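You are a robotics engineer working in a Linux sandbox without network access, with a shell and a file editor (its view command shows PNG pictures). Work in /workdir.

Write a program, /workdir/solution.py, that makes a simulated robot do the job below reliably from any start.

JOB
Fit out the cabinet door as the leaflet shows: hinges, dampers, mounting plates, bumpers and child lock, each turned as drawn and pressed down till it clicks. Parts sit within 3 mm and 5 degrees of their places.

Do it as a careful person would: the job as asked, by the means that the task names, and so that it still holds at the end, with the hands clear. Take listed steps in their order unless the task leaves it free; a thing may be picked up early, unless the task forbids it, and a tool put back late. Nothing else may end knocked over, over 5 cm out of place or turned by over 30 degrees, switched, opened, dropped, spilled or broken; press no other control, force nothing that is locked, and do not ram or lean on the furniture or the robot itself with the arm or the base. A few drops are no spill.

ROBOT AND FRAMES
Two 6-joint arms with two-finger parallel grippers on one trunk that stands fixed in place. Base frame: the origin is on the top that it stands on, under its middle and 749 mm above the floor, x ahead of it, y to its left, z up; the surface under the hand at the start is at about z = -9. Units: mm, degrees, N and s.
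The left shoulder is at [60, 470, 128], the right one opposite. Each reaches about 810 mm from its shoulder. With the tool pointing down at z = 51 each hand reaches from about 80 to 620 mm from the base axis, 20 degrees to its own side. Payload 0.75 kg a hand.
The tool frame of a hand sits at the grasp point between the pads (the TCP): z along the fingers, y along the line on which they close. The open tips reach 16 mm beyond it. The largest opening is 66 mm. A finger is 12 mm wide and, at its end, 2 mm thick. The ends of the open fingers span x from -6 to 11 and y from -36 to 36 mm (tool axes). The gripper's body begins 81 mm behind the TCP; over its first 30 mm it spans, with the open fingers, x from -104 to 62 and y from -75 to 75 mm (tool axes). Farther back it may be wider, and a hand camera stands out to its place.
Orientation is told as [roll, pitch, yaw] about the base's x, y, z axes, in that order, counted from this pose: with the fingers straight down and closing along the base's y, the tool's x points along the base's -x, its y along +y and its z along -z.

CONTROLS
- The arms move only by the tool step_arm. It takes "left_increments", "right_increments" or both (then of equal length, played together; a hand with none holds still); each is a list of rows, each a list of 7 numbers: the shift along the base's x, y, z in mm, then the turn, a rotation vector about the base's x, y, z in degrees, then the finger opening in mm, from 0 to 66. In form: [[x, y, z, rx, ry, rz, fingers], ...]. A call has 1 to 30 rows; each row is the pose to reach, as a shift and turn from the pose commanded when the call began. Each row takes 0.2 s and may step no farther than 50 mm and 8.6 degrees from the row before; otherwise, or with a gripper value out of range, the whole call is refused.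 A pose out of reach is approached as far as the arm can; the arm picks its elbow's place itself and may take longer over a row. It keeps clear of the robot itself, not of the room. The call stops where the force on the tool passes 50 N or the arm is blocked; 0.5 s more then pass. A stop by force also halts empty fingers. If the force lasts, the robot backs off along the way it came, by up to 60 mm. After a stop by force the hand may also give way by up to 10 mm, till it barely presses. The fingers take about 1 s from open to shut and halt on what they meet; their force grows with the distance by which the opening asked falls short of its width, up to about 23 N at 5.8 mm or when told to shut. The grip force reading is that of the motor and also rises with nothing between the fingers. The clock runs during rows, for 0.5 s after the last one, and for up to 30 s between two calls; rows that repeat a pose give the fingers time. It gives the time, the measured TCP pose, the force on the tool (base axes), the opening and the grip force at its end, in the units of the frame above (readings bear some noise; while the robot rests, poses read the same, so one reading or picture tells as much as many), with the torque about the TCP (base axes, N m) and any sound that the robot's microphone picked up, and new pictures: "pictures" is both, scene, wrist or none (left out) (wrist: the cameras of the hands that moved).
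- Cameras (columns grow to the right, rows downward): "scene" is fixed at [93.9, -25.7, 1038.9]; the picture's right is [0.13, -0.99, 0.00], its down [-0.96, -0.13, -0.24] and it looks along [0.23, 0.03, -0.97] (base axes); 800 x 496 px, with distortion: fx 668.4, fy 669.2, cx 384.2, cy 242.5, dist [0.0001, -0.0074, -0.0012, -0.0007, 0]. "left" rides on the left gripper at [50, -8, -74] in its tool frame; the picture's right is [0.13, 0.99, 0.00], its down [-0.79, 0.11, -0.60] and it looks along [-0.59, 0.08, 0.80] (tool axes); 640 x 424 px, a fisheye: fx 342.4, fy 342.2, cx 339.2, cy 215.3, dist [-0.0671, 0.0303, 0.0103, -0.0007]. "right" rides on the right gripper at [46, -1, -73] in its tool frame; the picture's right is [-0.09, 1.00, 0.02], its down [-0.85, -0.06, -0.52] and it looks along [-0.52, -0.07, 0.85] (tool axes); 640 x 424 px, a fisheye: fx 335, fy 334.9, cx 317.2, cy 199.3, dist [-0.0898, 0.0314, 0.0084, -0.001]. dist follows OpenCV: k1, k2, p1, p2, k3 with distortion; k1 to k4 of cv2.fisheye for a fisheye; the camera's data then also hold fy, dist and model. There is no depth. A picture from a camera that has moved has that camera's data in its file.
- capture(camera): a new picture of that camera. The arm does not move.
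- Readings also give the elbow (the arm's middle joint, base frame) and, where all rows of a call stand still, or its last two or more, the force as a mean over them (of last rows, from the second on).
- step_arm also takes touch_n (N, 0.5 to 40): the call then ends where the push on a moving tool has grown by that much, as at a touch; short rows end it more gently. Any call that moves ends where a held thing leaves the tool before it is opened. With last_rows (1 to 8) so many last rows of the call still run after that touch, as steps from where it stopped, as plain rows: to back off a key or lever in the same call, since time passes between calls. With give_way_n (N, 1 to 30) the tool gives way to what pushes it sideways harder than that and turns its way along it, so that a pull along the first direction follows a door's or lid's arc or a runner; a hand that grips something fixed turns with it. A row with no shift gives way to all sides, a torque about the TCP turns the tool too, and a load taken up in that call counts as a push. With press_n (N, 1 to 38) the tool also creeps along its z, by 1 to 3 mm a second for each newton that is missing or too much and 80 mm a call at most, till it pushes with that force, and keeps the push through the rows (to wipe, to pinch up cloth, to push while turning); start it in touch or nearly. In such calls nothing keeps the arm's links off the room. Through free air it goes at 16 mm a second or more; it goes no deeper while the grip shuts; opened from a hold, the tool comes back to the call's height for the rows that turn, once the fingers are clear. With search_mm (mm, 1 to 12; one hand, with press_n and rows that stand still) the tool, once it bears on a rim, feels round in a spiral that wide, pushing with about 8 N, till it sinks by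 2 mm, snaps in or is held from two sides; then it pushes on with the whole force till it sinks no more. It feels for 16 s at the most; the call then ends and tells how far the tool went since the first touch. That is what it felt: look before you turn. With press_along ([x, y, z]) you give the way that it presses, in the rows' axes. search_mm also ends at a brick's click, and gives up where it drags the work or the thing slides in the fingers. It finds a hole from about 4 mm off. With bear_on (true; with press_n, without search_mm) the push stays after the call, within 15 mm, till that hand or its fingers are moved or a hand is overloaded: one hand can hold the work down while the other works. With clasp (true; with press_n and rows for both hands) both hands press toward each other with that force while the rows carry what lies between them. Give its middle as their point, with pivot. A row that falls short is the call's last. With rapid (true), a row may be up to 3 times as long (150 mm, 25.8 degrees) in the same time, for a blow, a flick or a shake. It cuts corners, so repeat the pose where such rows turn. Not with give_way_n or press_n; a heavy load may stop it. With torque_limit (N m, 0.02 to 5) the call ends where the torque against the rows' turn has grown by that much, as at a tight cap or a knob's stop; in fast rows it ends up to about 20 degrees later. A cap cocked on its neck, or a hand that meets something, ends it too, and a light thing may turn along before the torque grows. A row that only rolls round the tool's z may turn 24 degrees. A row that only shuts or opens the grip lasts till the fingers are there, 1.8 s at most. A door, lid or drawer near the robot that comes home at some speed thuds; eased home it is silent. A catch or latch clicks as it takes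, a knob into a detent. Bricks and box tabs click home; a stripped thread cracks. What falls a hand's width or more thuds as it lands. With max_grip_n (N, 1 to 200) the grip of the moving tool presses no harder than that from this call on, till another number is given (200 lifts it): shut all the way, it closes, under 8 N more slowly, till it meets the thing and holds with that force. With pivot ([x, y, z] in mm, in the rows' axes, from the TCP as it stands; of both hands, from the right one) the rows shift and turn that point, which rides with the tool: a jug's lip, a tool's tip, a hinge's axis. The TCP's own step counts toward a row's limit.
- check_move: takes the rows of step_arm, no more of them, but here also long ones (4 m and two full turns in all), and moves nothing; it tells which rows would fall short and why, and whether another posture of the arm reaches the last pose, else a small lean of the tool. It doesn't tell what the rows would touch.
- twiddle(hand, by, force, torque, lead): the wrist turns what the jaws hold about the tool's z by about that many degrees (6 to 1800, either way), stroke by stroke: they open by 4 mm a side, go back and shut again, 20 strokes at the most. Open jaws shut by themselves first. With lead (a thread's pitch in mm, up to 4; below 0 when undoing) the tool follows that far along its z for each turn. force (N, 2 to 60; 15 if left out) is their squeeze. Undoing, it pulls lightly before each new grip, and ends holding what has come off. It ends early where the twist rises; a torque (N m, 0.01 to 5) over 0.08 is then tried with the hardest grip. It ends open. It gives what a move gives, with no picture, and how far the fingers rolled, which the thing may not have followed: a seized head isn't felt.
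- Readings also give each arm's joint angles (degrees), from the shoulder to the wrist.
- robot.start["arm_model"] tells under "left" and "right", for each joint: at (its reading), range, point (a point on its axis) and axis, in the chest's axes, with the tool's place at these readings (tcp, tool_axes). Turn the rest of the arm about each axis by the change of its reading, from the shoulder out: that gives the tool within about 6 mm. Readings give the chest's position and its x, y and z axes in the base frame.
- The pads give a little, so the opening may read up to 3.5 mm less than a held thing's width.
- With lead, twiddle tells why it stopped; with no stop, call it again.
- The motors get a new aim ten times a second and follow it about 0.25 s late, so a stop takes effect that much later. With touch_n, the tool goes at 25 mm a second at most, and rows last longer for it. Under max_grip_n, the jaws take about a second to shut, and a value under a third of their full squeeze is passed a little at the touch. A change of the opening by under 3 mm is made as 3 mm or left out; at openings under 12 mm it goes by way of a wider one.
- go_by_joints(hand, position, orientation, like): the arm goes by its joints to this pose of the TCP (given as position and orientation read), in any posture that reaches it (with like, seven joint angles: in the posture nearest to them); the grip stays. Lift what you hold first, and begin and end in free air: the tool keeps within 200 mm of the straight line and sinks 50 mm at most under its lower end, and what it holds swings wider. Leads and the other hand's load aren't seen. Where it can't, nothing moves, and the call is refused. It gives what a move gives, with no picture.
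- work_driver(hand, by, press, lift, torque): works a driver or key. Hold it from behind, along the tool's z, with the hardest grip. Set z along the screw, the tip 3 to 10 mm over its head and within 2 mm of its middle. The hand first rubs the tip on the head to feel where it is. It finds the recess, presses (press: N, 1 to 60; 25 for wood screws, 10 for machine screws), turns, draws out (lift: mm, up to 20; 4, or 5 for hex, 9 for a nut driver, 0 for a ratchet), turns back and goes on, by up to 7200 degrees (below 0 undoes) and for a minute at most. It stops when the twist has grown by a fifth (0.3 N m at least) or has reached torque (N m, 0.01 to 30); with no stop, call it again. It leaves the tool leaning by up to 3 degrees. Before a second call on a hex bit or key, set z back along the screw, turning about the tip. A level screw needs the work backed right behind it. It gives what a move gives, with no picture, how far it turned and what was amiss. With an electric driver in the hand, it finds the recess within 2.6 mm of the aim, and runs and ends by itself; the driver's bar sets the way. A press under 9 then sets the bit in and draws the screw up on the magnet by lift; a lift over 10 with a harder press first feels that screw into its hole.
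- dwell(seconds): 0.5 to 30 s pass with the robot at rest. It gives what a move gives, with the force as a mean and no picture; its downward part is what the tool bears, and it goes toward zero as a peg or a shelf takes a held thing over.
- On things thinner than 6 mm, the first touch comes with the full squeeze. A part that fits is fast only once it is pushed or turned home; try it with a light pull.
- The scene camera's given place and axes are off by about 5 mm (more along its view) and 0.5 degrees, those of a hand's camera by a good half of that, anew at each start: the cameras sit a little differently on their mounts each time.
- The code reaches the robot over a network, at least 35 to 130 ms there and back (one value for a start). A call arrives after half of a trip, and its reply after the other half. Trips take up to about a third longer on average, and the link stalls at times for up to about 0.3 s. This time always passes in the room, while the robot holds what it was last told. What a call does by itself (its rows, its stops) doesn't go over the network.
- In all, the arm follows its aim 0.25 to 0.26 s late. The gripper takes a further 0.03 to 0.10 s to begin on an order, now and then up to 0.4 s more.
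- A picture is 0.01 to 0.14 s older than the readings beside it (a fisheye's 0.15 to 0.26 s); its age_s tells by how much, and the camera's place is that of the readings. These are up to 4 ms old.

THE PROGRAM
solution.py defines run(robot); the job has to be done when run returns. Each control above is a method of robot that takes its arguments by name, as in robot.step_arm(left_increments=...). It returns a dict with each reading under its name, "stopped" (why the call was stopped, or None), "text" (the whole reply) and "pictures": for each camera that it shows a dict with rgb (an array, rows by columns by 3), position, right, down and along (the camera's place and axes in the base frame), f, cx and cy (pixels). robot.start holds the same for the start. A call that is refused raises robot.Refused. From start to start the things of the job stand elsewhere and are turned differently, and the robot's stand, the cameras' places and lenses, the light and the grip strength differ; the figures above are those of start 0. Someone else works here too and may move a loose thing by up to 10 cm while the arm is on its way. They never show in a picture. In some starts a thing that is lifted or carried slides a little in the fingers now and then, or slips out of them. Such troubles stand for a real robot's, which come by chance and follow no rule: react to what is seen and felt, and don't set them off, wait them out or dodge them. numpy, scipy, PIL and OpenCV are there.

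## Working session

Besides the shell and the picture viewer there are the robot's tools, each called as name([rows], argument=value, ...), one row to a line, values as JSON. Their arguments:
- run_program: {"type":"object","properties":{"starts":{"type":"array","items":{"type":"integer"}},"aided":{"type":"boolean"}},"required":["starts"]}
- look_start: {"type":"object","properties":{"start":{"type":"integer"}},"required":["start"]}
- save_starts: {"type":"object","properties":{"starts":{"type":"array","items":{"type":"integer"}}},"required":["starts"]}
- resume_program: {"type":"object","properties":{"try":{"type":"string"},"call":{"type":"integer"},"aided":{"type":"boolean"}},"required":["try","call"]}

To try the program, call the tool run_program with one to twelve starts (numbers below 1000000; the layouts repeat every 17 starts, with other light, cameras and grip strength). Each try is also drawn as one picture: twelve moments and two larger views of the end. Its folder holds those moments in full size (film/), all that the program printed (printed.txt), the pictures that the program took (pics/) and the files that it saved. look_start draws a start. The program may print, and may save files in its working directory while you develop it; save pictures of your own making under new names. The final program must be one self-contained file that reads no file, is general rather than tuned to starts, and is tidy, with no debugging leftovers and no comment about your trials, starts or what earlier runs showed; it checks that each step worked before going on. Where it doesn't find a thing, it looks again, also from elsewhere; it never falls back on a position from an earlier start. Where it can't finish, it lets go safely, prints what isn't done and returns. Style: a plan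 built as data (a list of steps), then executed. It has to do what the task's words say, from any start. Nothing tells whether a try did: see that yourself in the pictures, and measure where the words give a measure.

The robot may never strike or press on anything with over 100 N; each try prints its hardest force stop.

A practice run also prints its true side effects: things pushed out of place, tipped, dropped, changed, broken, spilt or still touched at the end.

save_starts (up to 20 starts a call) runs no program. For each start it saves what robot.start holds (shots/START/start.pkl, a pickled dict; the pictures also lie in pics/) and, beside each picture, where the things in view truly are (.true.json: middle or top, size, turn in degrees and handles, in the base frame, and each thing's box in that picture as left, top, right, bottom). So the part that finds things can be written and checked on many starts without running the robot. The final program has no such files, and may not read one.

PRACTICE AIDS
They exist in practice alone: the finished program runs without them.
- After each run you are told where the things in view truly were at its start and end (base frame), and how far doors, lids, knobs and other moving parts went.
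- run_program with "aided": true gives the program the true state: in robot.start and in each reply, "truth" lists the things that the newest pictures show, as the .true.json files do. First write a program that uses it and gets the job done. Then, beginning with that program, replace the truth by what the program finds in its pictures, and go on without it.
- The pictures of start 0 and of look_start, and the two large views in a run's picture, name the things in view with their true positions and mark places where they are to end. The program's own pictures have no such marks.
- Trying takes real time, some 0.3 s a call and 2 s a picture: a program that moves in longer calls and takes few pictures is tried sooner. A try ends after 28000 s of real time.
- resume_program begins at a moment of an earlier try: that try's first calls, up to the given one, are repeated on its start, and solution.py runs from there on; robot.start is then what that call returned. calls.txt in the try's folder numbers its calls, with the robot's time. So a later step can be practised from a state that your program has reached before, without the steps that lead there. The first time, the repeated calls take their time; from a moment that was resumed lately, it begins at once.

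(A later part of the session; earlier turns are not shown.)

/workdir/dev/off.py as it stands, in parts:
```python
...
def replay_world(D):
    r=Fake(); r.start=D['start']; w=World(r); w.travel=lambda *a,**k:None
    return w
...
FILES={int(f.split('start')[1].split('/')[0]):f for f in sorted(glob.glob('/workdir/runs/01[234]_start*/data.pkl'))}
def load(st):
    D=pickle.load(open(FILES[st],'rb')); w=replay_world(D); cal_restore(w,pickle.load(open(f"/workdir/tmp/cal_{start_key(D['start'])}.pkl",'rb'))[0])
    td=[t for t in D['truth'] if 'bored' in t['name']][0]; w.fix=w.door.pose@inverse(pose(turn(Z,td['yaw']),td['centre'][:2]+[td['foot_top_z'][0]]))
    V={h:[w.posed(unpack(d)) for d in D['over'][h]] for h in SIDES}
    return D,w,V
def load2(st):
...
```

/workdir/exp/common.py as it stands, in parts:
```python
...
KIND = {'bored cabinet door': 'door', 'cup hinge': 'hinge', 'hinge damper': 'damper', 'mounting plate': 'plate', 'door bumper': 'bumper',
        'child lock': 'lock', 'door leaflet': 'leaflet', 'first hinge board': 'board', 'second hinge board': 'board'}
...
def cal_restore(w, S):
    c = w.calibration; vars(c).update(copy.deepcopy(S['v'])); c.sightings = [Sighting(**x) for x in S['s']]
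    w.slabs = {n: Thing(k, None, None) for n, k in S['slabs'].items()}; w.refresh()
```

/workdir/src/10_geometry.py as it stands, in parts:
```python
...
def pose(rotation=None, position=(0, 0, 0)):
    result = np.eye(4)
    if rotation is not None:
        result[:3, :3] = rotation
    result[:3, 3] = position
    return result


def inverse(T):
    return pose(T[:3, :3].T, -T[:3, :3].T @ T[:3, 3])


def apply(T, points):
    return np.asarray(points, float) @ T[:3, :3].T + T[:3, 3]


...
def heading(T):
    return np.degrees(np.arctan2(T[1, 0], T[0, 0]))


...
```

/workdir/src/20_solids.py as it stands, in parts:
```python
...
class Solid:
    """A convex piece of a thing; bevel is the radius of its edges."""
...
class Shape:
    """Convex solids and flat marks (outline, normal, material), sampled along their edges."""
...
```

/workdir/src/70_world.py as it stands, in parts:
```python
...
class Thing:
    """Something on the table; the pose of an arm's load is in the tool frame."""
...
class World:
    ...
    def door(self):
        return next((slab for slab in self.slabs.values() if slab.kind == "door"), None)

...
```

```bash
cd /workdir && cat exp/common.py exp/phys.py exp/phys2.py exp/collect.py dev/lib.py dev/off.py dev/v3.py dev/v6.py
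```

```text
import pickle, time
np.set_printoptions(precision=2, suppress=True, linewidth=170)
KIND = {'bored cabinet door': 'door', 'cup hinge': 'hinge', 'hinge damper': 'damper', 'mounting plate': 'plate', 'door bumper': 'bumper',
        'child lock': 'lock', 'door leaflet': 'leaflet', 'first hinge board': 'board', 'second hinge board': 'board'}
class Spy:
    """wraps robot: gathers truth"""
    def __init__(s, robot):
        s.r = robot; s.start = robot.start; s.Refused = robot.Refused; s.truth = []; s.note(robot.start); s.n = 0
    def note(s, r):
        for t in r.get('truth', []):
            s.truth = [u for u in s.truth if u['name'] != t['name'] or np.linalg.norm(np.subtract(u['centre'], t['centre'])) > 30] + [t]
        s.last = r
    def __getattr__(s, k):
        def f(**kw):
            r = getattr(s.r, k)(**kw); s.note(r); s.n += 1; return r
        return f
def pack(v):
    return dict(png=cv2.imencode('.png', v.rgb)[1], f=v.focal[0], fy=v.focal[1], cx=v.middle[0], cy=v.middle[1], dist=v.distortion[3::-1], side=v.side, joints=v.joints, gap=v.gap)
def unpack(d):
    return View({**d, 'rgb': cv2.imdecode(d['png'], 1)}, d['side'], d['joints'], d['gap'])
def truth_thing(t):
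    k = KIND.get(t['name'], t['name']); sz = np.array(t['size']) / 2
    if k == 'leaflet':
        S = Solid([(x, y, z) for x in (-sz[0], sz[0]) for y, z in ((-sz[1] - 5, -sz[2]), (sz[1], -sz[2]), (sz[1], sz[2]), (sz[1] - 10, sz[2]))], 'white')
    else:
        if t['tilt'] > 5: sz = np.array([sz.max(), sz.max(), (t['foot_top_z'][1] - t['foot_top_z'][0]) / 2])
        S = box(*[(-a, a) for a in sz], 'white')
    return Thing(k, Shape([S], spacing=50), pose(turn(Z, t['yaw']), t['centre']))
def start_key(start): return '%d_%d' % (start['left_position'][0] * 10, start['right_position'][2] * 10)
def cal_state(w):
    c = w.calibration
    return dict(v={k: getattr(c, k) for k in ('blocks', 'values', 'expected', 'spreads', 'mounts')}, s=[vars(x) for x in c.sightings], slabs={n: t.kind for n, t in w.slabs.items()})
def cal_restore(w, S):
    c = w.calibration; vars(c).update(copy.deepcopy(S['v'])); c.sightings = [Sighting(**x) for x in S['s']]
    w.slabs = {n: Thing(k, None, None) for n, k in S['slabs'].items()}; w.refresh()
def run(robot):
    robot = Spy(robot); w = World(robot)
    S, truth = pickle.load(open(f"/workdir/tmp/cal_{start_key(robot.start)}.pkl", 'rb')); cal_restore(w, S); s = w.scale
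    for a in w.arms: a.anchor()
    w.park(w.arms[0]); a = w.arms[1]; shots = []
    td = [t for t in truth if 'bored' in t['name']][0]; fix = w.door.pose @ inverse(pose(turn(Z, td['yaw']), td['centre'][:2] + [td['foot_top_z'][0]]))
    def look(tag):
        v = w.look(a); shots.append((tag, pack(v))); return v
    def say(tag, G=None):
        snd = [l for l in a.reply['text'].split('\n') if 'sound' in l or 'click' in l]
        print('  ', tag, '' if G is None else a.tool[:3, 3] - G[:3, 3], 'F', a.force, 'gap', a.gap, a.reply['right_grasp_force'], *snd)
    cup = min(CUP_BORES, key=lambda c: apply(w.door.pose, (*c, 0))[1]); bum = min(BUMPER_BORES, key=lambda c: apply(w.door.pose, (*c, 0))[1])
    H = np.array([*cup, 21.])
    JOBS = [('hinge', H, (0, 11, 48), 11, 40, (3, 2, 1.2, 0)), ('damper', H + (0, -10.9, 2), (0, 0, 8), 7.4, 40, (2, 1.2, .7, 0)), ('plate', H + (0, 20.6, 21.7), (0, -.5, 45), 44.3, 26, (2.5, 1.5, 0)),
            ('bumper', (*bum, 21), (0, 0, 3), 8, 30, (2, 1.2, .7, 0)), ('lock', (0, -85, 21), (0, 0, 6), 10, 62, (2, 1.2, .7, 0))]
    for kind, seat, tip, depth, opening, offs in JOBS:
      try:
        ts = [t for t in truth if KIND[t['name']] == kind and t['centre'][1] < 0 and t['tilt'] < 5]
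        if not ts: continue
        t = ts[0]; sh = w.shapes[kind]; c = apply(fix, t['centre']); vs = []
        for yaw in (-60, 60, 0):
            w.travel(a, w.aloft(a, a.raised(a.solve(viewpoint(w, a, c, 190, yaw, 5, 0, 27)), 0), 115)); vs.append(look(kind + ' find'))
        f = max([fit_shape(sh, pose(fix[:3, :3] @ turn(Z, t['yaw'] + k), c) @ pose(None, -sh.centre), vs, stiffness(5, (1, 1, 10))) for k in (0, 180)], key=lambda f: f.support)
        goal = w.door.pose @ pose(None, np.array(seat) * s)
        if kind == 'bumper': f.pose[:3, :3] = goal[:3, :3]
        grips = [pose(turn(Z, k) @ TOOL_DOWN, np.array(tip) * s) @ pose(None, (-3.4, 0, -15.85)) for k in (0, 180)]
        g = max(grips, key=lambda g: min(a.linkage.margin(a.solve(f.pose @ g)), a.linkage.margin(a.solve(goal @ g))))
        G = f.pose @ g; print(kind, 'score %.2f' % f.score, apply(f.pose, sh.centre) - c, a.solve(G), a.solve(goal @ g))
        def lower(G, hs):
            for h in hs: a.follow([a.solve(shifted(G, h * Z))], 10, learn=True)
        def push(G, F, point):
            q = a.solve(G); ways = np.sign(a.solve(shifted(G, -Z)) - q) * (abs(a.solve(shifted(G, -Z)) - q) > .02); ways = np.where(ways == 0, a.ways, ways)
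            a.send(a.between(a.linkage.joints(a.aim), q + a.lead(q, ways) + a.strain(q, -F * Z, point), 3))
        a.opening = opening; w.travel(a, a.raised(a.solve(G), 50)); lower(G, (30, 22, 15, 9, 4, 0)); say('at', G)
        a.grip(0); say('shut', G); look(kind + ' shut')
        for h in (4, 8, 14, 40): a.slide(shifted(G, h * Z)); say('lift %d' % h, G)
        a.load = Thing(kind, sh, inverse(g))
        def inhand(tag):
            v = look(kind + ' ' + tag); h = fit_shape(sh, v.tool @ a.load.pose, [v], stiffness(2, (8, 2, 2))); new = inverse(v.tool) @ h.pose
            print('   inhand', tag, '%.2f' % h.score, offset_of(new, a.load.pose), 'to seat', offset_of(h.pose, goal)); a.load.pose = new; return v
        inhand('lifted')
        w.travel(a, a.raised(a.solve(goal @ inverse(a.load.pose)), depth + 25)); lower(goal @ inverse(a.load.pose), (depth + 18, depth + 12))
        v = inhand('hover'); v.screens.append((sh, v.tool @ a.load.pose, 1.))
        d = fit_shape(w.door.shape, w.door.pose, [v], stiffness((3, 3, 1), (.1, .1, .3)), (8, 5, 3, 2)); g2 = d.pose @ pose(None, np.array(seat) * s); print('   door %.2f' % d.score, offset_of(g2, goal)); goal = g2
        for off in offs:
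            P = goal @ pose(None, off * X) @ inverse(a.load.pose); pt = a.load.pose[:3, 3]
            lower(P, depth + np.array([10, 7, 4.5, 2.5, 1])); say('off %.1f over' % off, P)
            push(shifted(P, (depth - 1) * Z), 1, pt); say('   touch', P)
            push(shifted(P, (depth - 3) * Z), 5, pt); say('   5N', P)
            if off: a.slide(shifted(P, (depth + 14) * Z)); inhand('again')
        for F in (0, 2, 4, 6, 9, 12, 16, 20, 25, 30):
            z = a.tool[2, 3] - P[2, 3]
            push(shifted(P, max(z - (15 if kind == 'plate' and F < 5 else 2), -3) * Z), F, pt); say('push %d' % F, P)
            if 'click' in a.reply['text']: break
        inhand('pushed'); push(a.tool, 0, pt); a.load = None; a.grip(opening); a.follow([a.raised(a.joints, 20), a.raised(a.joints, 45)], 10); a.grip(66)
        v = look(kind + ' done'); h = fit_shape(sh, goal, [v], stiffness(3, 3)); print('   final %.2f' % h.score, offset_of(h.pose, goal))
      except Trouble as e:
        print('TROUBLE', e); a.load = None; a.grip(opening); a.follow([a.raised(a.joints, 60)]); a.anchor(); a.grip(66)
    w.park(a); pickle.dump(shots, open('shots.pkl', 'wb'))
def run(robot):
    robot = Spy(robot); w = World(robot)
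    for a in w.arms: a.anchor()
    w.park(w.arms[0]); a = w.arms[1]; shots = []; calibrate(w, a); truth = list(robot.truth); s = w.scale
    td = [t for t in truth if 'bored' in t['name']][0]; fix = w.door.pose @ inverse(pose(turn(Z, td['yaw']), td['centre'][:2] + [td['foot_top_z'][0]]))
    def look(tag):
        v = w.look(a); shots.append((tag, pack(v))); return v
    def say(tag, G=None):
        snd = [l for l in a.reply['text'].split('\n') if not l.startswith(('t:', 'left', 'right', 'chest'))]
        print('  ', tag, '' if G is None else a.tool[:3, 3] - G[:3, 3], 'F', a.force, 'gap', a.gap, a.reply['right_grasp_force'], *snd)
    cup = min(CUP_BORES, key=lambda c: apply(w.door.pose, (*c, 0))[1]); bum = min(BUMPER_BORES, key=lambda c: apply(w.door.pose, (*c, 0))[1])
    H = np.array([*cup, 21.])
    JOBS = [('hinge', H, (0, 11, 48), 11, 40, (3, 2, 1.2, 0)), ('damper', H + (0, -10.9, 2), (0, 0, 8), 7.4, 40, (2, 1.2, .7, 0)), ('plate', H + (0, 20.6, 21.7), (0, -.5, 45), 44.3, 26, (2.5, 1.5, 0)),
            ('bumper', (*bum, 21), (0, 0, 3), 8, 30, (2, 1.2, .7, 0)), ('lock', (0, -85, 21), (0, 0, 6), 10, 62, (2, 1.2, .7, 0))]
    for kind, seat, tip, depth, opening, offs in JOBS:
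      try:
        ts = [t for t in truth if KIND[t['name']] == kind and t['centre'][1] < 0 and t['tilt'] < 5]
        if not ts: continue
        t = ts[0]; sh = w.shapes[kind]; c = apply(fix, t['centre']); vs = []
        for yaw in (-60, 60, 0):
            w.travel(a, w.aloft(a, a.raised(a.solve(viewpoint(w, a, c, 190, yaw, 5, 0, 27)), 0), 115)); vs.append(look(kind + ' find'))
        f = max([fit_shape(sh, pose(fix[:3, :3] @ turn(Z, t['yaw'] + k), c) @ pose(None, -sh.centre), vs, stiffness(5, (1, 1, 10))) for k in (0, 180)], key=lambda f: f.support)
        goal = w.door.pose @ pose(None, np.array(seat) * s)
        if kind == 'bumper': f.pose[:3, :3] = goal[:3, :3]
        grips = [pose(turn(Z, k) @ TOOL_DOWN, np.array(tip) * s) @ pose(None, (-3.4, 0, -15.85)) for k in (0, 180)]
        g = max(grips, key=lambda g: min(a.linkage.margin(a.solve(f.pose @ g)), a.linkage.margin(a.solve(goal @ g))))
        G = f.pose @ g; print(kind, 'score %.2f' % f.score, apply(f.pose, sh.centre) - c, a.solve(G), a.solve(goal @ g))
        def lower(G, hs):
            for h in hs: a.follow([a.solve(shifted(G, h * Z))], 10, learn=True)
        def push(G, F, point):
            q = a.solve(G); ways = np.sign(a.solve(shifted(G, -Z)) - q) * (abs(a.solve(shifted(G, -Z)) - q) > .02); ways = np.where(ways == 0, a.ways, ways)
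            a.send(a.between(a.linkage.joints(a.aim), q + a.lead(q, ways) + a.strain(q, -F * Z, point), 3))
        a.opening = opening; w.travel(a, a.raised(a.solve(G), 50)); lower(G, (30, 22, 15, 9, 4, 0)); say('at', G)
        a.grip(0); say('shut', G); look(kind + ' shut')
        a.slide(shifted(G, 40 * Z), 5)
        a.load = Thing(kind, sh, inverse(g))
        def inhand(tag):
            v = look(kind + ' ' + tag); h = fit_shape(sh, v.tool @ a.load.pose, [v], stiffness(2, (8, 2, 2))); new = inverse(v.tool) @ h.pose
            print('   inhand', tag, '%.2f' % h.score, offset_of(new, a.load.pose), 'to seat', offset_of(h.pose, goal)); a.load.pose = new; return v
        inhand('lifted')
        w.travel(a, a.raised(a.solve(goal @ inverse(a.load.pose)), depth + 25)); lower(goal @ inverse(a.load.pose), (depth + 18, depth + 12))
        v = inhand('hover'); v.screens.append((sh, v.tool @ a.load.pose, 1.))
        d = fit_shape(w.door.shape, w.door.pose, [v], stiffness((3, 3, 1), (.1, .1, .3)), (8, 5, 3, 2)); g2 = d.pose @ pose(None, np.array(seat) * s); print('   door %.2f' % d.score, offset_of(g2, goal)); goal = g2
        P0 = goal @ inverse(a.load.pose); P = goal @ pose(None, (1.4, 1., 0)) @ inverse(a.load.pose); pt = a.load.pose[:3, 3]
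        lower(P, depth + np.array([10, 7, 4.5, 2.5, 1])); say('over', P0); t0 = a.reply['t']
        a.reply = robot.step_arm(right_increments=[[0, 0, 0, 0, 0, 0, 0]] * 5, press_n=8, search_mm=3); say('search %.1f' % (a.reply['t'] - t0), P0)
        a.aim = read_tool(a.reply, 'right'); inhand('searched'); a.load = None; a.grip(opening); say('opened', P0)
        a.follow([a.raised(a.joints, h) for h in (20, 45, 70)], 10); a.anchor(); a.grip(66)
        def final():
            vs = []
            for yaw in (-60, 60):
                w.travel(a, w.aloft(a, a.raised(a.solve(viewpoint(w, a, apply(goal, sh.centre), 170, yaw, 15, 0, 27)), 0), 115)); vs.append(look(kind + ' done'))
            h = fit_shape(sh, goal, vs, stiffness(3, 3)); print('   final %.2f' % h.score, offset_of(h.pose, goal)); return h.pose
        now = final(); top = {'hinge': (0, 9, 64.6), 'damper': (0, 1, 19.2), 'plate': (0, 0, 52), 'bumper': (0, 0, 9), 'lock': (0, 0, 40)}[kind]
        if apart(now, goal)[0] > 4: continue
        a.grip(0); P = max([goal @ pose(turn(Z, k) @ TOOL_DOWN, np.array(top) * s) @ pose(None, (-3.4, 0, -15.85)) for k in (90, -90)], key=lambda P: a.linkage.margin(a.solve(P)))
        w.travel(a, a.raised(a.solve(P), 30)); lower(P, (20, 14, 9, 5, 3)); pt = (3.4, 0, 15.85)
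        for F in (0, 3, 6, 9, 12, 15, 18, 21, 24, 27, 30, 33, 20, 6):
            push(P, F, pt); say('press %d' % F, P)
        a.slide(shifted(P, 30 * Z)); a.grip(66); final()
      except Trouble as e:
        print('TROUBLE', e); a.load = None; a.grip(opening); a.follow([a.raised(a.joints, 60)]); a.anchor(); a.grip(66)
    w.park(a); pickle.dump(shots, open('shots.pkl', 'wb'))
def run(robot):
    robot = Spy(robot); w = World(robot); D = dict(cal={}, over={}, close=[])
    for a in w.arms: a.anchor()
    for a in w.arms[::-1]: w.park(a)
    base = list(w.fixtures)
    for a in w.arms:
        D['cal'][a.side] = [pack(v) for v in calibrate(w, a)]
        w.fixtures = base + [truth_thing(t) for t in robot.truth if 'leaflet' in t['name']]
        V = overflight(w, a); D['over'][a.side] = [pack(v) for v in V]
        for v in V: resight(w, w.posed(v))
        w.fixtures = base + [truth_thing(t) for t in robot.truth if 'bored' not in t['name']]
        for t in list(robot.truth):
            k = KIND.get(t['name'])
            if k in ('door', 'board', 'leaflet', None) or (t['centre'][1] > 40) != (a.side == 'left'): continue
            vs = []
            for yaw in (-120, -40, 40, 120):
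                for dist, lean in itertools.product(range(165 if k in ('bumper', 'damper') else 195, 260, 10), (0, 10, -10)):
                    T = viewpoint(w, a, np.array(t['centre']), dist, yaw, lean, 0, 27); q = a.solve(T)
                    if a.linkage.margin(q) > 1 and w.clearance(placed(w.cloud(a), T)) >= 25:
                        try: w.travel(a, q); vs.append(pack(w.look(a)))
                        except Trouble as e: print(e)
                        break
            D['close'].append((t, vs))
        w.park(a)
    c = w.calibration; E = np.array([c._error(x) @ x.information @ c._error(x) for x in c.sightings])
    print(len(E), np.percentile(E, [50, 90, 100]), c['scale'], c['table'], c[w.name_of(w.door)], [len(v) for t, v in D['close']])
    D['truth'] = robot.truth; D['start'] = {**robot.start, 'pictures': {k: {**p, 'rgb': None} for k, p in robot.start['pictures'].items()}}
    pickle.dump(D, open('data.pkl', 'wb'))
import glob, pickle, json, time, sys
for _f in sorted(glob.glob('/workdir/src/*.py')):
    exec(compile(open(_f).read(), _f, 'exec'))
from vw import sheet
np.set_printoptions(precision=2, suppress=True, linewidth=170)
def snap(run, i): return pickle.load(open(f'/workdir/runs/{run}/snap{i:03d}.pkl', 'rb'))
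def campose(c): 
    return pose(Rotation.from_matrix(np.array([c['right'], c['down'], c['along']]).T).as_matrix(), c['position'])
def ortho(v, T, x, y, res=2):
    U, V = np.meshgrid(np.arange(x[0], x[1], 1 / res), np.arange(y[1], y[0], -1 / res))
    uv = v.project(apply(T, np.stack([U, V, 0 * U], -1))).astype(np.float32)
    return cv2.remap(v.rgb, uv, None, cv2.INTER_CUBIC)
def overlay(v, items, n=400, around=None, half=None, gamma=.7):
    P = []
    for sh, T in items:
        idx, pts, c = sh.outline(apply(inverse(T), v.eye)); W = apply(T, pts); P.append(v.project(W[v.sees(W)]))
    if around is None:
        A = v.project(apply(items[0][1], items[0][0].corners))
        around = (A.min(0) + A.max(0)) / 2; half = half or (A.max(0) - A.min(0)).max() * .62
    k = n / (2 * half); M = np.array([[k, 0, n / 2 - k * around[0]], [0, k, n / 2 - k * around[1]]])
    im = cv2.warpAffine(v.rgb, M, (n, n), flags=cv2.INTER_CUBIC); im = (255 * (im / 255.) ** gamma).astype(np.uint8)
    for p, col in zip(P, [(0, 255, 0), (0, 200, 255), (255, 255, 0), (255, 0, 255)] * 9):
        for q in p @ M[:, :2].T + M[:, 2]: cv2.circle(im, tuple(int(a) for a in (q * 16).round()), 8, col, -1, cv2.LINE_AA, 4)
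    return im
def full(v, items, n=640): return overlay(v, items, n, (320, 212), 320)[int(n * 108 / 640):int(n * 532 / 640)]
def toolpose(st, h): return pose(Rotation.from_euler('xyz', st[h + '_orientation'], degrees=True).as_matrix() @ np.diag([-1., 1, -1]), st[h + '_position'])
def grid(im, x, y, res, step=10):
    for a in range(int(np.ceil(x[0] / step)) * step, x[1], step): cv2.line(im, (int((a - x[0]) * res), 0), (int((a - x[0]) * res), 9999), (0, 255, 0) if a == 0 else (90, 140, 90), 1)
    for a in range(int(np.ceil(y[0] / step)) * step, y[1], step): cv2.line(im, (0, int((y[1] - a) * res)), (9999, int((y[1] - a) * res)), (0, 255, 0) if a == 0 else (90, 140, 90), 1)
    return im
from lib import *
exec(open('/workdir/exp/common.py').read())
np.set_printoptions(precision=2, suppress=True, linewidth=170)
class Fake: pass
def replay_world(D):
    r=Fake(); r.start=D['start']; w=World(r); w.travel=lambda *a,**k:None
    return w
def replay_cal(D):
    w=replay_world(D); V={}
    for a in w.arms:
        it=iter(D['cal'][a.side]); w.look=lambda arm:w.posed(unpack(next(it)))
        V[a.side]=calibrate(w,a)
    return w,V
def report(w,D):
    c=w.calibration; E=np.array([c._error(x)@x.information@c._error(x) for x in c.sightings]); t=[t for t in D['truth'] if 'bored' in t['name']][0]
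    print(E.round().astype(int),'scale %.4f/%.4f'%(c['scale'][0],sum(t['size'][:2])/530),'table',c['table'],t['foot_top_z'][0],c[w.name_of(w.door)]-(t['centre'][:2]+[t['yaw']]))
FILES={int(f.split('start')[1].split('/')[0]):f for f in sorted(glob.glob('/workdir/runs/01[234]_start*/data.pkl'))}
def load(st):
    D=pickle.load(open(FILES[st],'rb')); w=replay_world(D); cal_restore(w,pickle.load(open(f"/workdir/tmp/cal_{start_key(D['start'])}.pkl",'rb'))[0])
    td=[t for t in D['truth'] if 'bored' in t['name']][0]; w.fix=w.door.pose@inverse(pose(turn(Z,td['yaw']),td['centre'][:2]+[td['foot_top_z'][0]]))
    V={h:[w.posed(unpack(d)) for d in D['over'][h]] for h in SIDES}
    return D,w,V
def load2(st):
    D=pickle.load(open(FILES[st],'rb')); w=replay_world(D); S,LP,LS=pickle.load(open(f"/workdir/tmp/cal2_{st}.pkl",'rb')); cal_restore(w,S)
    w.fixtures.append(Thing('leaflet',Shape([Solid(LS,'white')],spacing=500),LP))
    td=[t for t in D['truth'] if 'bored' in t['name']][0]
    A=[np.array(td['centre'][:2])]; B=[w.door.pose[:2,3]]
    for t in D['truth']:
        if 'board' in t['name']: A.append(np.array(t['centre'][:2])); B.append(min((s.pose[:2,3] for s in w.slabs.values()),key=lambda p:np.linalg.norm(p-A[-1])))
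    A=np.array(A)@[1,1j];B=np.array(B)@[1,1j]; r=((B-B.mean())*(A-A.mean()).conj()).sum(); r/=abs(r); d=B.mean()-r*A.mean()
    w.fix=pose(turn(Z,np.degrees(np.angle(r))),(d.real,d.imag,w.table-td['foot_top_z'][0]))
    return D,w,[w.posed(unpack(d)) for h in SIDES for d in D['over'][h]]
from off import *
R={}
for st in (map(int,sys.argv[2:]) if sys.argv[2:] else FILES):
    D,w,A=load2(st)
    for i,(t,vs) in enumerate(D['close']):
        k=KIND[t['name']]
        if k not in sys.argv[1]: continue
        V=[w.posed(unpack(d)) for d in vs]; c=apply(w.fix,t['centre']); sh=w.shapes[k]; t0=time.time()
        G=pose_guesses(w,k,c+(3,-3,0),V,12); t1=time.time(); S=[w.screened(v) for v in V]
        F=[fit_shape(sh,T,S,stiffness(3,10),(6,4,2)) for T in G[:8]]; m=[f.support*(1-.35/max(f.score,.01)) for f in F]; j=int(np.argmax(m)); f=F[j]
        other=max([x for x,g in zip(m,F) if (angle(g.pose[:3,2],f.pose[:3,2]) if k=='bumper' else apart(g.pose,f.pose)[1])>25],default=-99)
        print(st,k,len(V),'#%d score %.2f merit %d/%d'%(j,f.score,m[j],other),apply(f.pose,sh.centre)-c,'tilt %d/%d'%(angle(f.pose[:3,2],Z),t['tilt']),'up',f.pose[2,:3],'%.1f+%.1fs'%(t1-t0,time.time()-t1))
        R[st,i]=f.pose
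pickle.dump(R,open('/workdir/tmp/fit_%s.pkl'%sys.argv[1],'wb'))
from off import *
for st in (map(int,sys.argv[1:]) if sys.argv[1:] else FILES):
    D,w,A=load2(st); t0=time.time(); T=[t for t in D['truth'] if KIND[t['name']] in COUNTS]; C=apply(w.fix,[t['centre'] for t in T])
    Q=find_parts(w,A)
    def tag(p,k=None):
        d=np.linalg.norm((C-p)[:,:2],axis=1); j=d.argmin(); return (KIND[T[j]['name']][0].upper()+'%d'%d[j]) if d[j]<30 else '-'
    print(st,'%.0fs'%(time.time()-t0),' '.join(p.kind[0]+tag(p.centre) for p in w.parts),'|',' '.join('%s%s:%.0f'%(k[0],tag(p),m) for m,k,p in Q[:12]),flush=True)
```

View /workdir/start0/pics/000_scene.png

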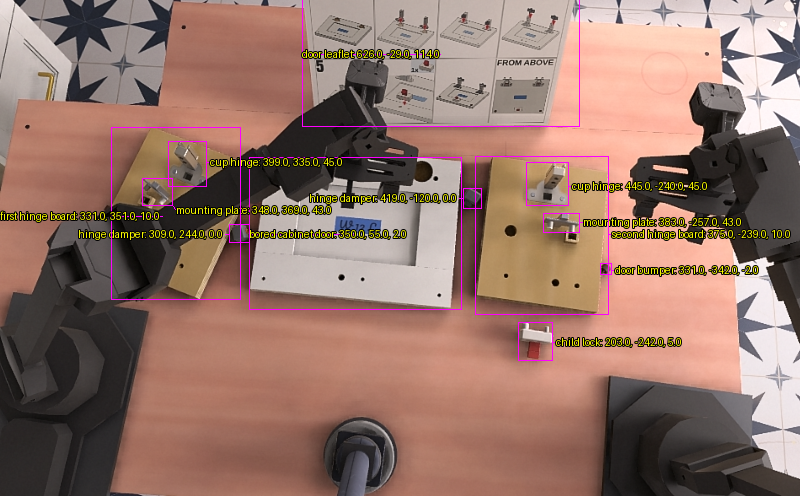

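```bash
cd /workdir/dev && export OMP_NUM_THREADS=1 OPENBLAS_NUM_THREADS=1 && cat t5.py vw.py && cat > t6.py <<'E'
from off import *
P={}
for n in ('hinge,lock','damper','bumper','plate'): P.update(pickle.load(open(f'/workdir/tmp/fit_{n}.pkl','rb')))
out={}
for st in FILES:
    D,w,A=load2(st)
    print(st,'L%d'%(st%17),'s %.3f'%w.scale,'door',w.door.pose[:2,3].round(),round(heading(w.door.pose)),[(s.kind[0],s.pose[:2,3].round().tolist(),round(heading(s.pose))) for s in w.slabs.values() if s.kind!='door'])
    L=[]
    for i,(t,vs) in enumerate(D['close']):
        k=KIND[t['name']]; T=P[st,i]; c=apply(T,w.shapes[k].centre); L.append((k,T))
        if k not in ('plate',) and not(k=='hinge' and T[2,2]>.98): print('    ',k,c[:2].round(),'h %.0f'%(c[2]-w.table),'up',T[2,:3])
    S,LP,LS=pickle.load(open(f"/workdir/tmp/cal2_{st}.pkl",'rb'))
    out[st]=dict(start=D['start'],S=S,LP=LP,LS=LS,parts=L)
pickle.dump(out,open('/workdir/tmp/layouts.pkl','wb'))
E
python3 t6.py
```

```text
from off import *
AB={'door':'DOOR','hinge':'H','damper':'D','plate':'P','bumper':'B','lock':'L','leaflet':'LEAF','board':'b'}
for st in sorted(FILES,key=lambda s:s%17):
    D=pickle.load(open(FILES[st],'rb'))
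    T=sorted(D['truth'],key=lambda t:list(AB).index(KIND.get(t['name'],'board')))
    print(st%17,st,' '.join('%s(%d,%d,%d;%d/%d)'%(AB.get(KIND.get(t['name']),t['name']),*t['centre'],t['yaw'],t['tilt']) for t in T))
print(T[0],T[1],T[3])
import numpy as np, cv2, pickle
def proj(c, P):
    A = np.array([c['right'], c['down'], c['along']]); X = (np.asarray(P, float) - c['position']) @ A.T
    r = np.hypot(X[..., 0], X[..., 1]); th = np.arctan2(r, X[..., 2]); k = c['dist']; t2 = th * th
    s = th * (1 + t2 * (k[0] + t2 * (k[1] + t2 * (k[2] + t2 * k[3])))) / np.maximum(r, 1e-9)
    return np.stack([c['cx'] + c['f'] * s * X[..., 0], c['cy'] + c['fy'] * s * X[..., 1]], -1)
def crop(c, target, half, n=300):
    d = np.array(target, float) - c['position']; D = np.linalg.norm(d); d /= D
    r = np.cross(d, [0, 0, 1.]); r /= np.linalg.norm(r); dn = np.cross(d, r)
    g = np.linspace(-half, half, n); U, V = np.meshgrid(g, g)
    uv = proj(c, np.array(target) + U[..., None] * r + V[..., None] * dn).astype(np.float32)
    return cv2.remap(c['rgb'], uv[..., 0], uv[..., 1], cv2.INTER_CUBIC)
def load(run, i):
    d = pickle.load(open(f'/workdir/runs/{run}/snap{i:03d}.pkl', 'rb')); return list(d['pictures'].values())[0]
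def sheet(ims, cols, path='/workdir/tmp/m.png', labels=None, gamma=1):
    ims = [np.ascontiguousarray(i) for i in ims]
    if gamma != 1: ims = [(255 * (i / 255.) ** gamma).astype(np.uint8) for i in ims]
    if labels is not None:
        for i, l in zip(ims, labels): cv2.putText(i, str(l), (3, 14), 0, .5, (0, 255, 0), 1)
    ims = ims + [np.zeros_like(ims[0])] * (-len(ims) % cols)
    cv2.imwrite(path, np.vstack([np.hstack(ims[i:i + cols]) for i in range(0, len(ims), cols)])[..., ::-1])
7 L7 s 1.066 door [347.  50.] -85 [('l', [312.0, 308.0], -85), ('r', [378.0, -231.0], -83)]
     bumper [444. 268.] h 8 up [ 0.08  1.   -0.03]
     hinge [253. 414.] h 25 up [-0.01  1.    0.08]
     damper [398. 174.] h 32 up [ 0.01 -0.96  0.28]
     damper [ 366. -178.] h 32 up [-0.    0.02  1.  ]
     bumper [ 440. -118.] h 9 up [-0.01  0.01 -1.  ]
     lock [ 303. -282.] h 42 up [0. 0. 1.]
102 L0 s 1.044 door [344.  56.] -87 [('l', [325.0, 352.0], -103), ('r', [371.0, -238.0], -90)]
     damper [315. 234.] h 9 up [-0.   -0.96  0.27]
     bumper [310. 463.] h 7 up [ 0.06  1.   -0.03]
     damper [ 417. -129.] h 9 up [ 0.03 -0.95  0.32]
     bumper [ 327. -341.] h 7 up [-0.02  1.   -0.02]
     lock [ 191. -253.] h 13 up [ 0.  1. -0.]
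103 L1 s 0.944 door [327.  46.] 173 [('l', [296.0, 340.0], -98), ('r', [309.0, -200.0], -103)]
     damper [413. 309.] h 10 up [-0.01  1.    0.01]
     bumper [267. 446.] h 8 up [-0.    0.01 -1.  ]
     damper [ 314. -153.] h 28 up [-0.    0.03  1.  ]
     bumper [ 414. -101.] h 6 up [ 0.02  1.   -0.04]
     lock [ 167. -232.] h 12 up [-0.    1.    0.01]
104 L2 s 1.016 door [274. -41.] 85 [('l', [315.0, 257.0], -102), ('r', [288.0, -301.0], -92)]
     damper [256. 144.] h 11 up [ 0.04  1.   -0.  ]
     bumper [230. 223.] h 25 up [ 0.01 -0.02  1.  ]
     damper [ 414. -270.] h 11 up [0.01 1.   0.  ]
     bumper [ 213. -248.] h 25 up [-0.01  0.02  1.  ]
     lock [ 210. -340.] h 40 up [0.01 0.   1.  ]
105 L3 s 1.011 door [314.  40.] -4 [('l', [325.0, 305.0], -104), ('r', [289.0, -231.0], -84)]
     damper [250. 190.] h 14 up [-0.01 -0.01 -1.  ]
     bumper [239. 274.] h 25 up [ 0.01 -0.    1.  ]
     damper [ 242. -355.] h 13 up [-0.01  0.01 -1.  ]
     bumper [ 216. -138.] h 7 up [ 0.04  1.   -0.04]
     lock [ 183. -385.] h 14 up [ 0.   -1.    0.01]
106 L4 s 0.970 door [313.  13.] -88 [('l', [267.0, 267.0], -91), ('r', [306.0, -282.0], -90)]
     damper [366. 415.] h 8 up [ 0.01 -0.96  0.26]
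     bumper [193. 220.] h 24 up [-0.01 -0.    1.  ]
     damper [ 365. -177.] h 10 up [-0.    1.    0.01]
     bumper [ 233. -232.] h 23 up [-0.02 -0.    1.  ]
     lock [ 324. -405.] h 13 up [0. 1. 0.]
107 L5 s 1.071 door [382.  37.] -91 [('l', [403.0, 351.0], -83), ('r', [359.0, -237.0], -92)]
     bumper [532. 426.] h 8 up [ 0.06  1.   -0.02]
     damper [426. 211.] h 12 up [-0.  1. -0.]
     damper [ 362. -141.] h 41 up [-0.    0.01  1.  ]
     bumper [ 487. -313.] h 7 up [-0.03  1.   -0.02]
     lock [ 219. -354.] h 14 up [0.01 1.   0.  ]
108 L6 s 1.007 door [359.  89.] -81 [('l', [346.0, 354.0], -85), ('r', [398.0, -194.0], -85)]
     damper [200. 260.] h 14 up [-0.  0. -1.]
     bumper [368. 457.] h 7 up [ 0.05  1.   -0.04]
     bumper [421. -85.] h 6 up [-0.    1.   -0.03]
     damper [ 262. -317.] h 14 up [ 0.01  0.01 -1.  ]
     lock [ 512. -271.] h 38 up [0.01 0.01 1.  ]
110 L8 s 1.059 door [380.  71.] -179 [('l', [331.0, 368.0], -90), ('r', [346.0, -229.0], -97)]
     damper [469. 344.] h 12 up [ 0.01  1.   -0.01]
     bumper [366. 216.] h 8 up [-0.05  1.   -0.04]
     damper [ 320. -427.] h 11 up [0.01 1.   0.02]
     bumper [ 347. -177.] h 22 up [0.   0.78 0.63]
     lock [ 287. -340.] h 14 up [ 0.    1.   -0.01]
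111 L9 s 1.004 door [331.  40.] -83 [('l', [317.0, 332.0], -75), ('r', [354.0, -231.0], -76)]
     damper [213. 423.] h 11 up [0.02 1.   0.01]
     bumper [221. 236.] h 8 up [-0.06  1.   -0.04]
     damper [ 461. -136.] h 11 up [-0.02  1.   -0.01]
     bumper [ 230. -240.] h 7 up [-0.03  1.   -0.04]
     lock [ 236. -323.] h 13 up [-0.01  1.    0.  ]
112 L10 s 0.949 door [191.  25.] -97 [('r', [250.0, -230.0], -91), ('l', [281.0, 312.0], -92)]
     damper [396. 223.] h 10 up [ 0.    1.   -0.01]
     bumper [238. 410.] h 7 up [-0.06  1.   -0.04]
     damper [ 188. -333.] h 10 up [0.   1.   0.03]
     bumper [ 370. -285.] h 7 up [-0.01  1.   -0.03]
     lock [ 178. -266.] h 37 up [0.01 0.   1.  ]
113 L11 s 1.022 door [293.  25.] -92 [('l', [314.0, 314.0], -97), ('r', [283.0, -246.0], -107)]
     damper [313. 446.] h 11 up [ 0.    1.   -0.01]
     bumper [231. 273.] h 25 up [0.01 0.03 1.  ]
     damper [ 160. -210.] h 11 up [-0.01  1.    0.03]
     bumper [ 228. -337.] h 7 up [-0.    1.   -0.04]
     lock [ 197. -263.] h 40 up [0. 0. 1.]
114 L12 s 1.011 door [397.  63.] -82 [('r', [360.0, -223.0], -85), ('l', [287.0, 343.0], -88)]
     damper [282. 293.] h 30 up [0.02 0.   1.  ]
     bumper [424. 345.] h 7 up [ 0.03  1.   -0.04]
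     damper [ 499. -205.] h 11 up [0.01 1.   0.01]
     bumper [ 326. -127.] h 7 up [-0.07  1.   -0.06]
     lock [ 288. -270.] h 40 up [ 0. -0.  1.]
115 L13 s 1.038 door [392. 103.] -79 [('r', [406.0, -171.0], -79), ('l', [329.0, 372.0], -91)]
     damper [304. 261.] h 12 up [ 0.03  1.   -0.  ]
     bumper [201. 355.] h 7 up [-0.03  1.    0.  ]
     damper [ 440. -288.] h 11 up [0.01 1.   0.  ]
     bumper [ 304. -294.] h 7 up [ 0.05  1.   -0.02]
     lock [ 261. -181.] h 13 up [-0.01  1.    0.01]
116 L14 s 1.007 door [290.  44.] -9 [('r', [281.0, -239.0], -82), ('l', [351.0, 315.0], -21)]
     hinge [443. 279.] h 23 up [0.01 1.   0.08]
     damper [396. 293.] h 31 up [0.01 0.01 1.  ]
     bumper [239. 361.] h 8 up [-0.01  1.   -0.03]
     hinge [ 405. -347.] h 12 up [ 0.    0.95 -0.31]
     damper [ 249. -126.] h 14 up [-0.01  0.02 -1.  ]
     bumper [ 158. -273.] h 7 up [-0.06  1.   -0.04]
     lock [ 135. -315.] h 13 up [ 0.01  1.   -0.01]
117 L15 s 1.069 door [343.  21.] -86 [('l', [309.0, 283.0], -87), ('r', [348.0, -240.0], -86)]
     damper [410. 399.] h 11 up [-0.01  1.    0.01]
     bumper [449. 212.] h 8 up [-0.11  0.99 -0.03]
     hinge [ 474. -177.] h 24 up [-0.    1.    0.08]
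     damper [ 263. -365.] h 11 up [-0.    1.    0.02]
     bumper [ 406. -226.] h 22 up [-0.01  1.   -0.06]
     lock [ 272. -289.] h 42 up [ 0.01 -0.    1.  ]
118 L16 s 0.991 door [329.  81.] 180 [('l', [307.0, 329.0], -82), ('r', [286.0, -221.0], -82)]
     damper [290. 435.] h 11 up [-0.    1.    0.02]
     bumper [303. 226.] h 7 up [ 0.02  1.   -0.04]
     hinge [ 427. -117.] h 21 up [-0.7  -0.71  0.  ]
     damper [ 360. -324.] h 10 up [-0.01  1.   -0.02]
     bumper [ 293. -322.] h 9 up [-0.   -0.04 -1.  ]
     lock [ 218. -270.] h 39 up [0.01 0.   1.  ]
```

```bash
cd /workdir/dev && export OMP_NUM_THREADS=1 OPENBLAS_NUM_THREADS=1 && cat >> off.py <<'E'
def layout(st):
    L=pickle.load(open('/workdir/tmp/layouts.pkl','rb'))[st]; w=replay_world(L); cal_restore(w,L['S'])
    w.fixtures.append(Thing('leaflet',Shape([Solid(L['LS'],'white')],spacing=500),L['LP']))
    w.parts=[Thing(k,w.shapes[k],T) for k,T in L['parts']]
    return w
E
cat > t7.py <<'E'
from off import *
R={}
for st in FILES:
    w=layout(st)
    for p in w.parts:
        if p.pose[2,2]>.98:
            b=min((s for s in w.slabs.values()),key=lambda s:np.linalg.norm(s.centre-p.centre)); T=inverse(b.pose)@p.pose
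            R.setdefault((p.kind,b.kind),[]).append(np.r_[T[:3,3]/w.scale,heading(T)])
for k,v in sorted(R.items()):
    v=np.array(v); print(k,len(v),np.median(v[:,:3],0),v[:,:3].std(0),v[:,3].round())
E
python3 t7.py; grep -h -A14 "^hinge\|^plate" ../runs/016_start*/printed.txt | head -70 | cut -c1-150
```

```text
('bumper', 'left board') 4 [ 49.59 -75.3   24.14] [0.2  0.06 0.26] [101. 101.  91.  99.]
('bumper', 'right board') 2 [-50.38 -75.31  23.85] [0.1  0.09 0.17] [90. 90.]
('damper', 'left board') 2 [49.55 -5.79 24.09] [0.47 0.85 0.3 ] [-160.   22.]
('damper', 'right board') 3 [-51.83  -5.04  23.94] [17.49  2.68  3.85] [-103.  -27.  126.]
('hinge', 'left board') 15 [-0.43 64.76 24.15] [0.14 0.15 0.3 ] [-0. -0.  0. -0.  0.  0.  0. -0. -0. -1.  0.  0.  0. -0.  3.]
('hinge', 'right board') 14 [-0.15 64.76 23.98] [0.14 0.19 0.31] [ 0. -0.  0. -0.  2. -0. -2. -2. -0.  0. -0.  0.  2.  2.]
('lock', 'right board') 8 [ 40.11 -75.15  24.18] [15.61 59.84  0.37] [ -0.   0. -38.  -0.   0.  -0.  -0.   0.]
('plate', 'left board') 17 [-40.    15.7   24.18] [14.26 12.59  0.27] [   0.  161.  177.   -5.  154. -176.  160.  157.  162.  175.  166. -170. -178.  172.  177.  167.  179.]
('plate', 'right board') 17 [30.33 13.59 23.81] [16.51 10.37  0.19] [-171.  179. -174. -177. -169.  163.  174. -178.  164.  167. -164. -168.  176. -178.  175. -166. -164.]
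hinge score 0.60 [ 1.95  0.73 -0.72] [ 27.55   4.41 113.97   2.32  61.51 120.65] [ 73.43   7.43 110.36   1.88  61.65 -10.03]
   at [-0.29 -0.12  0.08] F [0.9 0.  3.9] gap 40.0 0.1
   shut [-0.29 -0.22 -0.42] F [0.9 0.1 3.1] gap 19.8 33.5
   inhand lifted 0.66 [-0.04 -0.8   0.32  0.01 -0.   -0.01] to seat [-165.36 -192.4    40.64   -0.01    0.01   -3.1 ]
   inhand hover 0.65 [ 0.06 -0.01 -0.22  0.   -0.   -0.  ] to seat [-0.49  0.35 22.31  0.   -0.   -0.  ]
   door 0.91 [ 0.18  0.27 -0.13  0.   -0.   -0.  ]
   over [-0.98  1.49 11.87] F [0.2 1.  1.1] gap 19.8 33.4
   search 17.2 [-0.58 -1.22  8.26] F [-3.2 -2.1 10.7] gap 19.2 33.0 the right tool went since the first touch: [-0.4, -2.7, -2.2]
   inhand searched 0.65 [-0.88 -0.5   1.   -0.01  0.02  0.  ] to seat [-0.75 -0.29  9.25 -0.02  0.    0.02]
   opened [ 1.74 -3.15  3.72] F [-0.1  2.9  3.3] gap 40.3 0.7
   final 0.42 [-1.74  0.38  4.61 -0.05 -0.05  0.01]
plate score 0.53 [ 1.11 -0.3  -0.23] [ 27.86  -7.34 128.75   2.22  57.79 -61.13] [ 74.85   5.53 108.87   1.87  65.03  -8.6 ]
   at [ 0.59 -0.21 -0.25] F [ 0.8 -0.4  2.7] gap 25.9 0.0
   shut [-0.29  0.48 -0.85] F [ 1.1 -1.3  2.9] gap 7.0 32.9
   inhand lifted 0.68 [-0.4  -0.11  0.7   0.01 -0.   -0.01] to seat [-204.24 -168.89   20.12    0.01   -0.01    0.08]
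   inhand hover 0.66 [-0.33 -0.26  0.63  0.   -0.   -0.02] to seat [-0.66  0.07 55.98  0.    0.   -0.02]
   door 0.79 [-0.76 -0.18 -0.16  0.   -0.    0.  ]
   over [ 0.34  3.36 47.9 ] F [ 2.2  5.1 10.4] gap 7.0 32.6
   search 16.8 [ 0.51  3.75 44.3 ] F [ 0.4 -1.1  9.2] gap 7.0 33.1 the right tool went since the first touch: [0.4, 0.3, -3.7]
   inhand searched 0.65 [ 3.24  0.04  1.27 -0.   -0.06  0.01] to seat [ 7.93 -0.19 45.55 -0.   -0.07  0.  ]
   opened [-0.57  0.72 38.13] F [-0.3  1.4  4.6] gap 25.9 0.0
   final 0.21 [-0.84 -0.77 -3.13  0.    0.02 -0.01]
   press 0 [0.67 0.16 0.46] F [1.  0.6 2.8] gap 0.0 23.7
   press 3 [-0.63 -1.35 -2.72] F [ 0.7 -1.2  1.9] gap 0.0 24.6
   press 6 [-0.92 -2.97 -5.41] F [-0.1  1.   3.2] gap 0.0 24.2
   press 9 [-1.12 -2.97 -6.31] F [-0.1  2.8  7. ] gap 0.0 23.7
--
hinge score 0.61 [ 2.9   0.64 -0.47] [ 37.31  14.52 100.39   1.25  64.7  139.66] [  49.8    38.21   61.73    0.99   79.39 -123.22]
   at [ 0.02  0.31 -0.36] F [1.2 1.2 3.5] gap 40.0 0.1
   shut [-0.09 -0.09 -0.97] F [-2.1 -1.2  1.8] gap 18.1 28.0
   inhand lifted 0.65 [ 0.52 -0.51  0.82  0.    0.01 -0.  ] to seat [ 11.88 165.75  41.86  -0.01  -0.     1.47]
   inhand hover 0.65 [ 0.07 -0.04 -0.19 -0.   -0.   -0.  ] to seat [ 0.81  0.22 21.94 -0.   -0.01  0.  ]
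   door 0.92 [-0.16  0.19  0.13 -0.   -0.    0.  ]
   over [-1.72 -1.22 11.42] F [0.4 2.5 0.8] gap 18.1 27.5
   search 2.5 [-0.62 -0.53 -0.91] F [1.  2.3 3.1] gap 18.1 28.0 the right tool went since the first touch: [0.1, -0.2, -0.8] heard: snap stopped in ro
   inhand searched 0.61 [ 0.28  0.09  0.05  0.   -0.01 -0.01] to seat [ 0.22  0.19 -0.75 -0.01  0.   -0.01]
   opened [-0.62 -0.53 -0.81] F [2.  1.8 0.5] gap 40.0 0.0
   final 0.60 [0.17 0.03 0.02 0.01 0.01 0.01]
   press 0 [-1.23  1.21  1.52] F [-1.8 -3.5  3.2] gap 0.0 21.8
   press 3 [-1.23  1.11  1.51] F [-1.7 -2.5  8. ] gap 0.0 22.3
   press 6 [-1.23  1.11  1.51] F [-2.5 -4.  10.4] gap 0.0 21.8
   press 9 [-1.23  1.11  1.41] F [-2.5 -3.8 12.4] gap 0.0 21.8
--
plate score 0.56 [ 2.95 -0.04 -0.81] [ 45.12   6.03 113.02   0.77  60.21 -38.81] [  49.3    35.8    62.6     0.99   80.94 -123.73]
   at [ 0.29 -0.57  0.25] F [1.3 1.  3.4] gap 25.5 0.1
   shut [ 0.39 -0.57  0.05] F [ 0.8 -0.5  3.5] gap 6.5 28.1
   inhand lifted 0.65 [ 0.98 -0.11  0.14  0.01 -0.02 -0.02] to seat [ 74.23 158.79  22.59   0.    -0.02  -1.58]
   inhand hover 0.61 [ 0.03 -0.33  0.35 -0.   -0.   -0.  ] to seat [ 0.25 -0.49 56.45 -0.01 -0.    0.  ]
   door 0.13 [ 0.09 -2.79  1.78 -0.    0.    0.  ]
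   over [-1.95 -2.16 47.32] F [ 7.1  7.6 -0.4] gap 6.4 28.2
   search 12.6 [  0.78   1.27 -18.46] F [-0.2 -0.6  2.1] gap 6.4 28.1
   inhand searched 0.60 [ 0.07 -0.28 -0.53 -0.01  0.    0.  ] to seat [ -1.66  -2.9  -18.89  -0.03   0.02   0.  ]
   opened [  0.78   1.27 -20.97] F [2.4 2.1 2.5] gap 26.4 0.0
   final 0.19 [ 0.48 -0.22 -2.99  0.05  0.    0.02]
   press 0 [ 1.54 -2.43 -5.07] F [3.3 3.3 1.7] gap 0.0 22.0
   press 3 [ 0.55 -3.84 -6.84] F [-3.5 -4.8 -0.3] gap 0.0 21.8
   press 6 [-0.35 -3.85 -9.74] F [-3.1 -2.9  0.4] gap 0.0 22.2
   press 9 [ -0.15  -4.16 -13.72] F [0.9 2.1 4. ] gap 0.0 22.1
```

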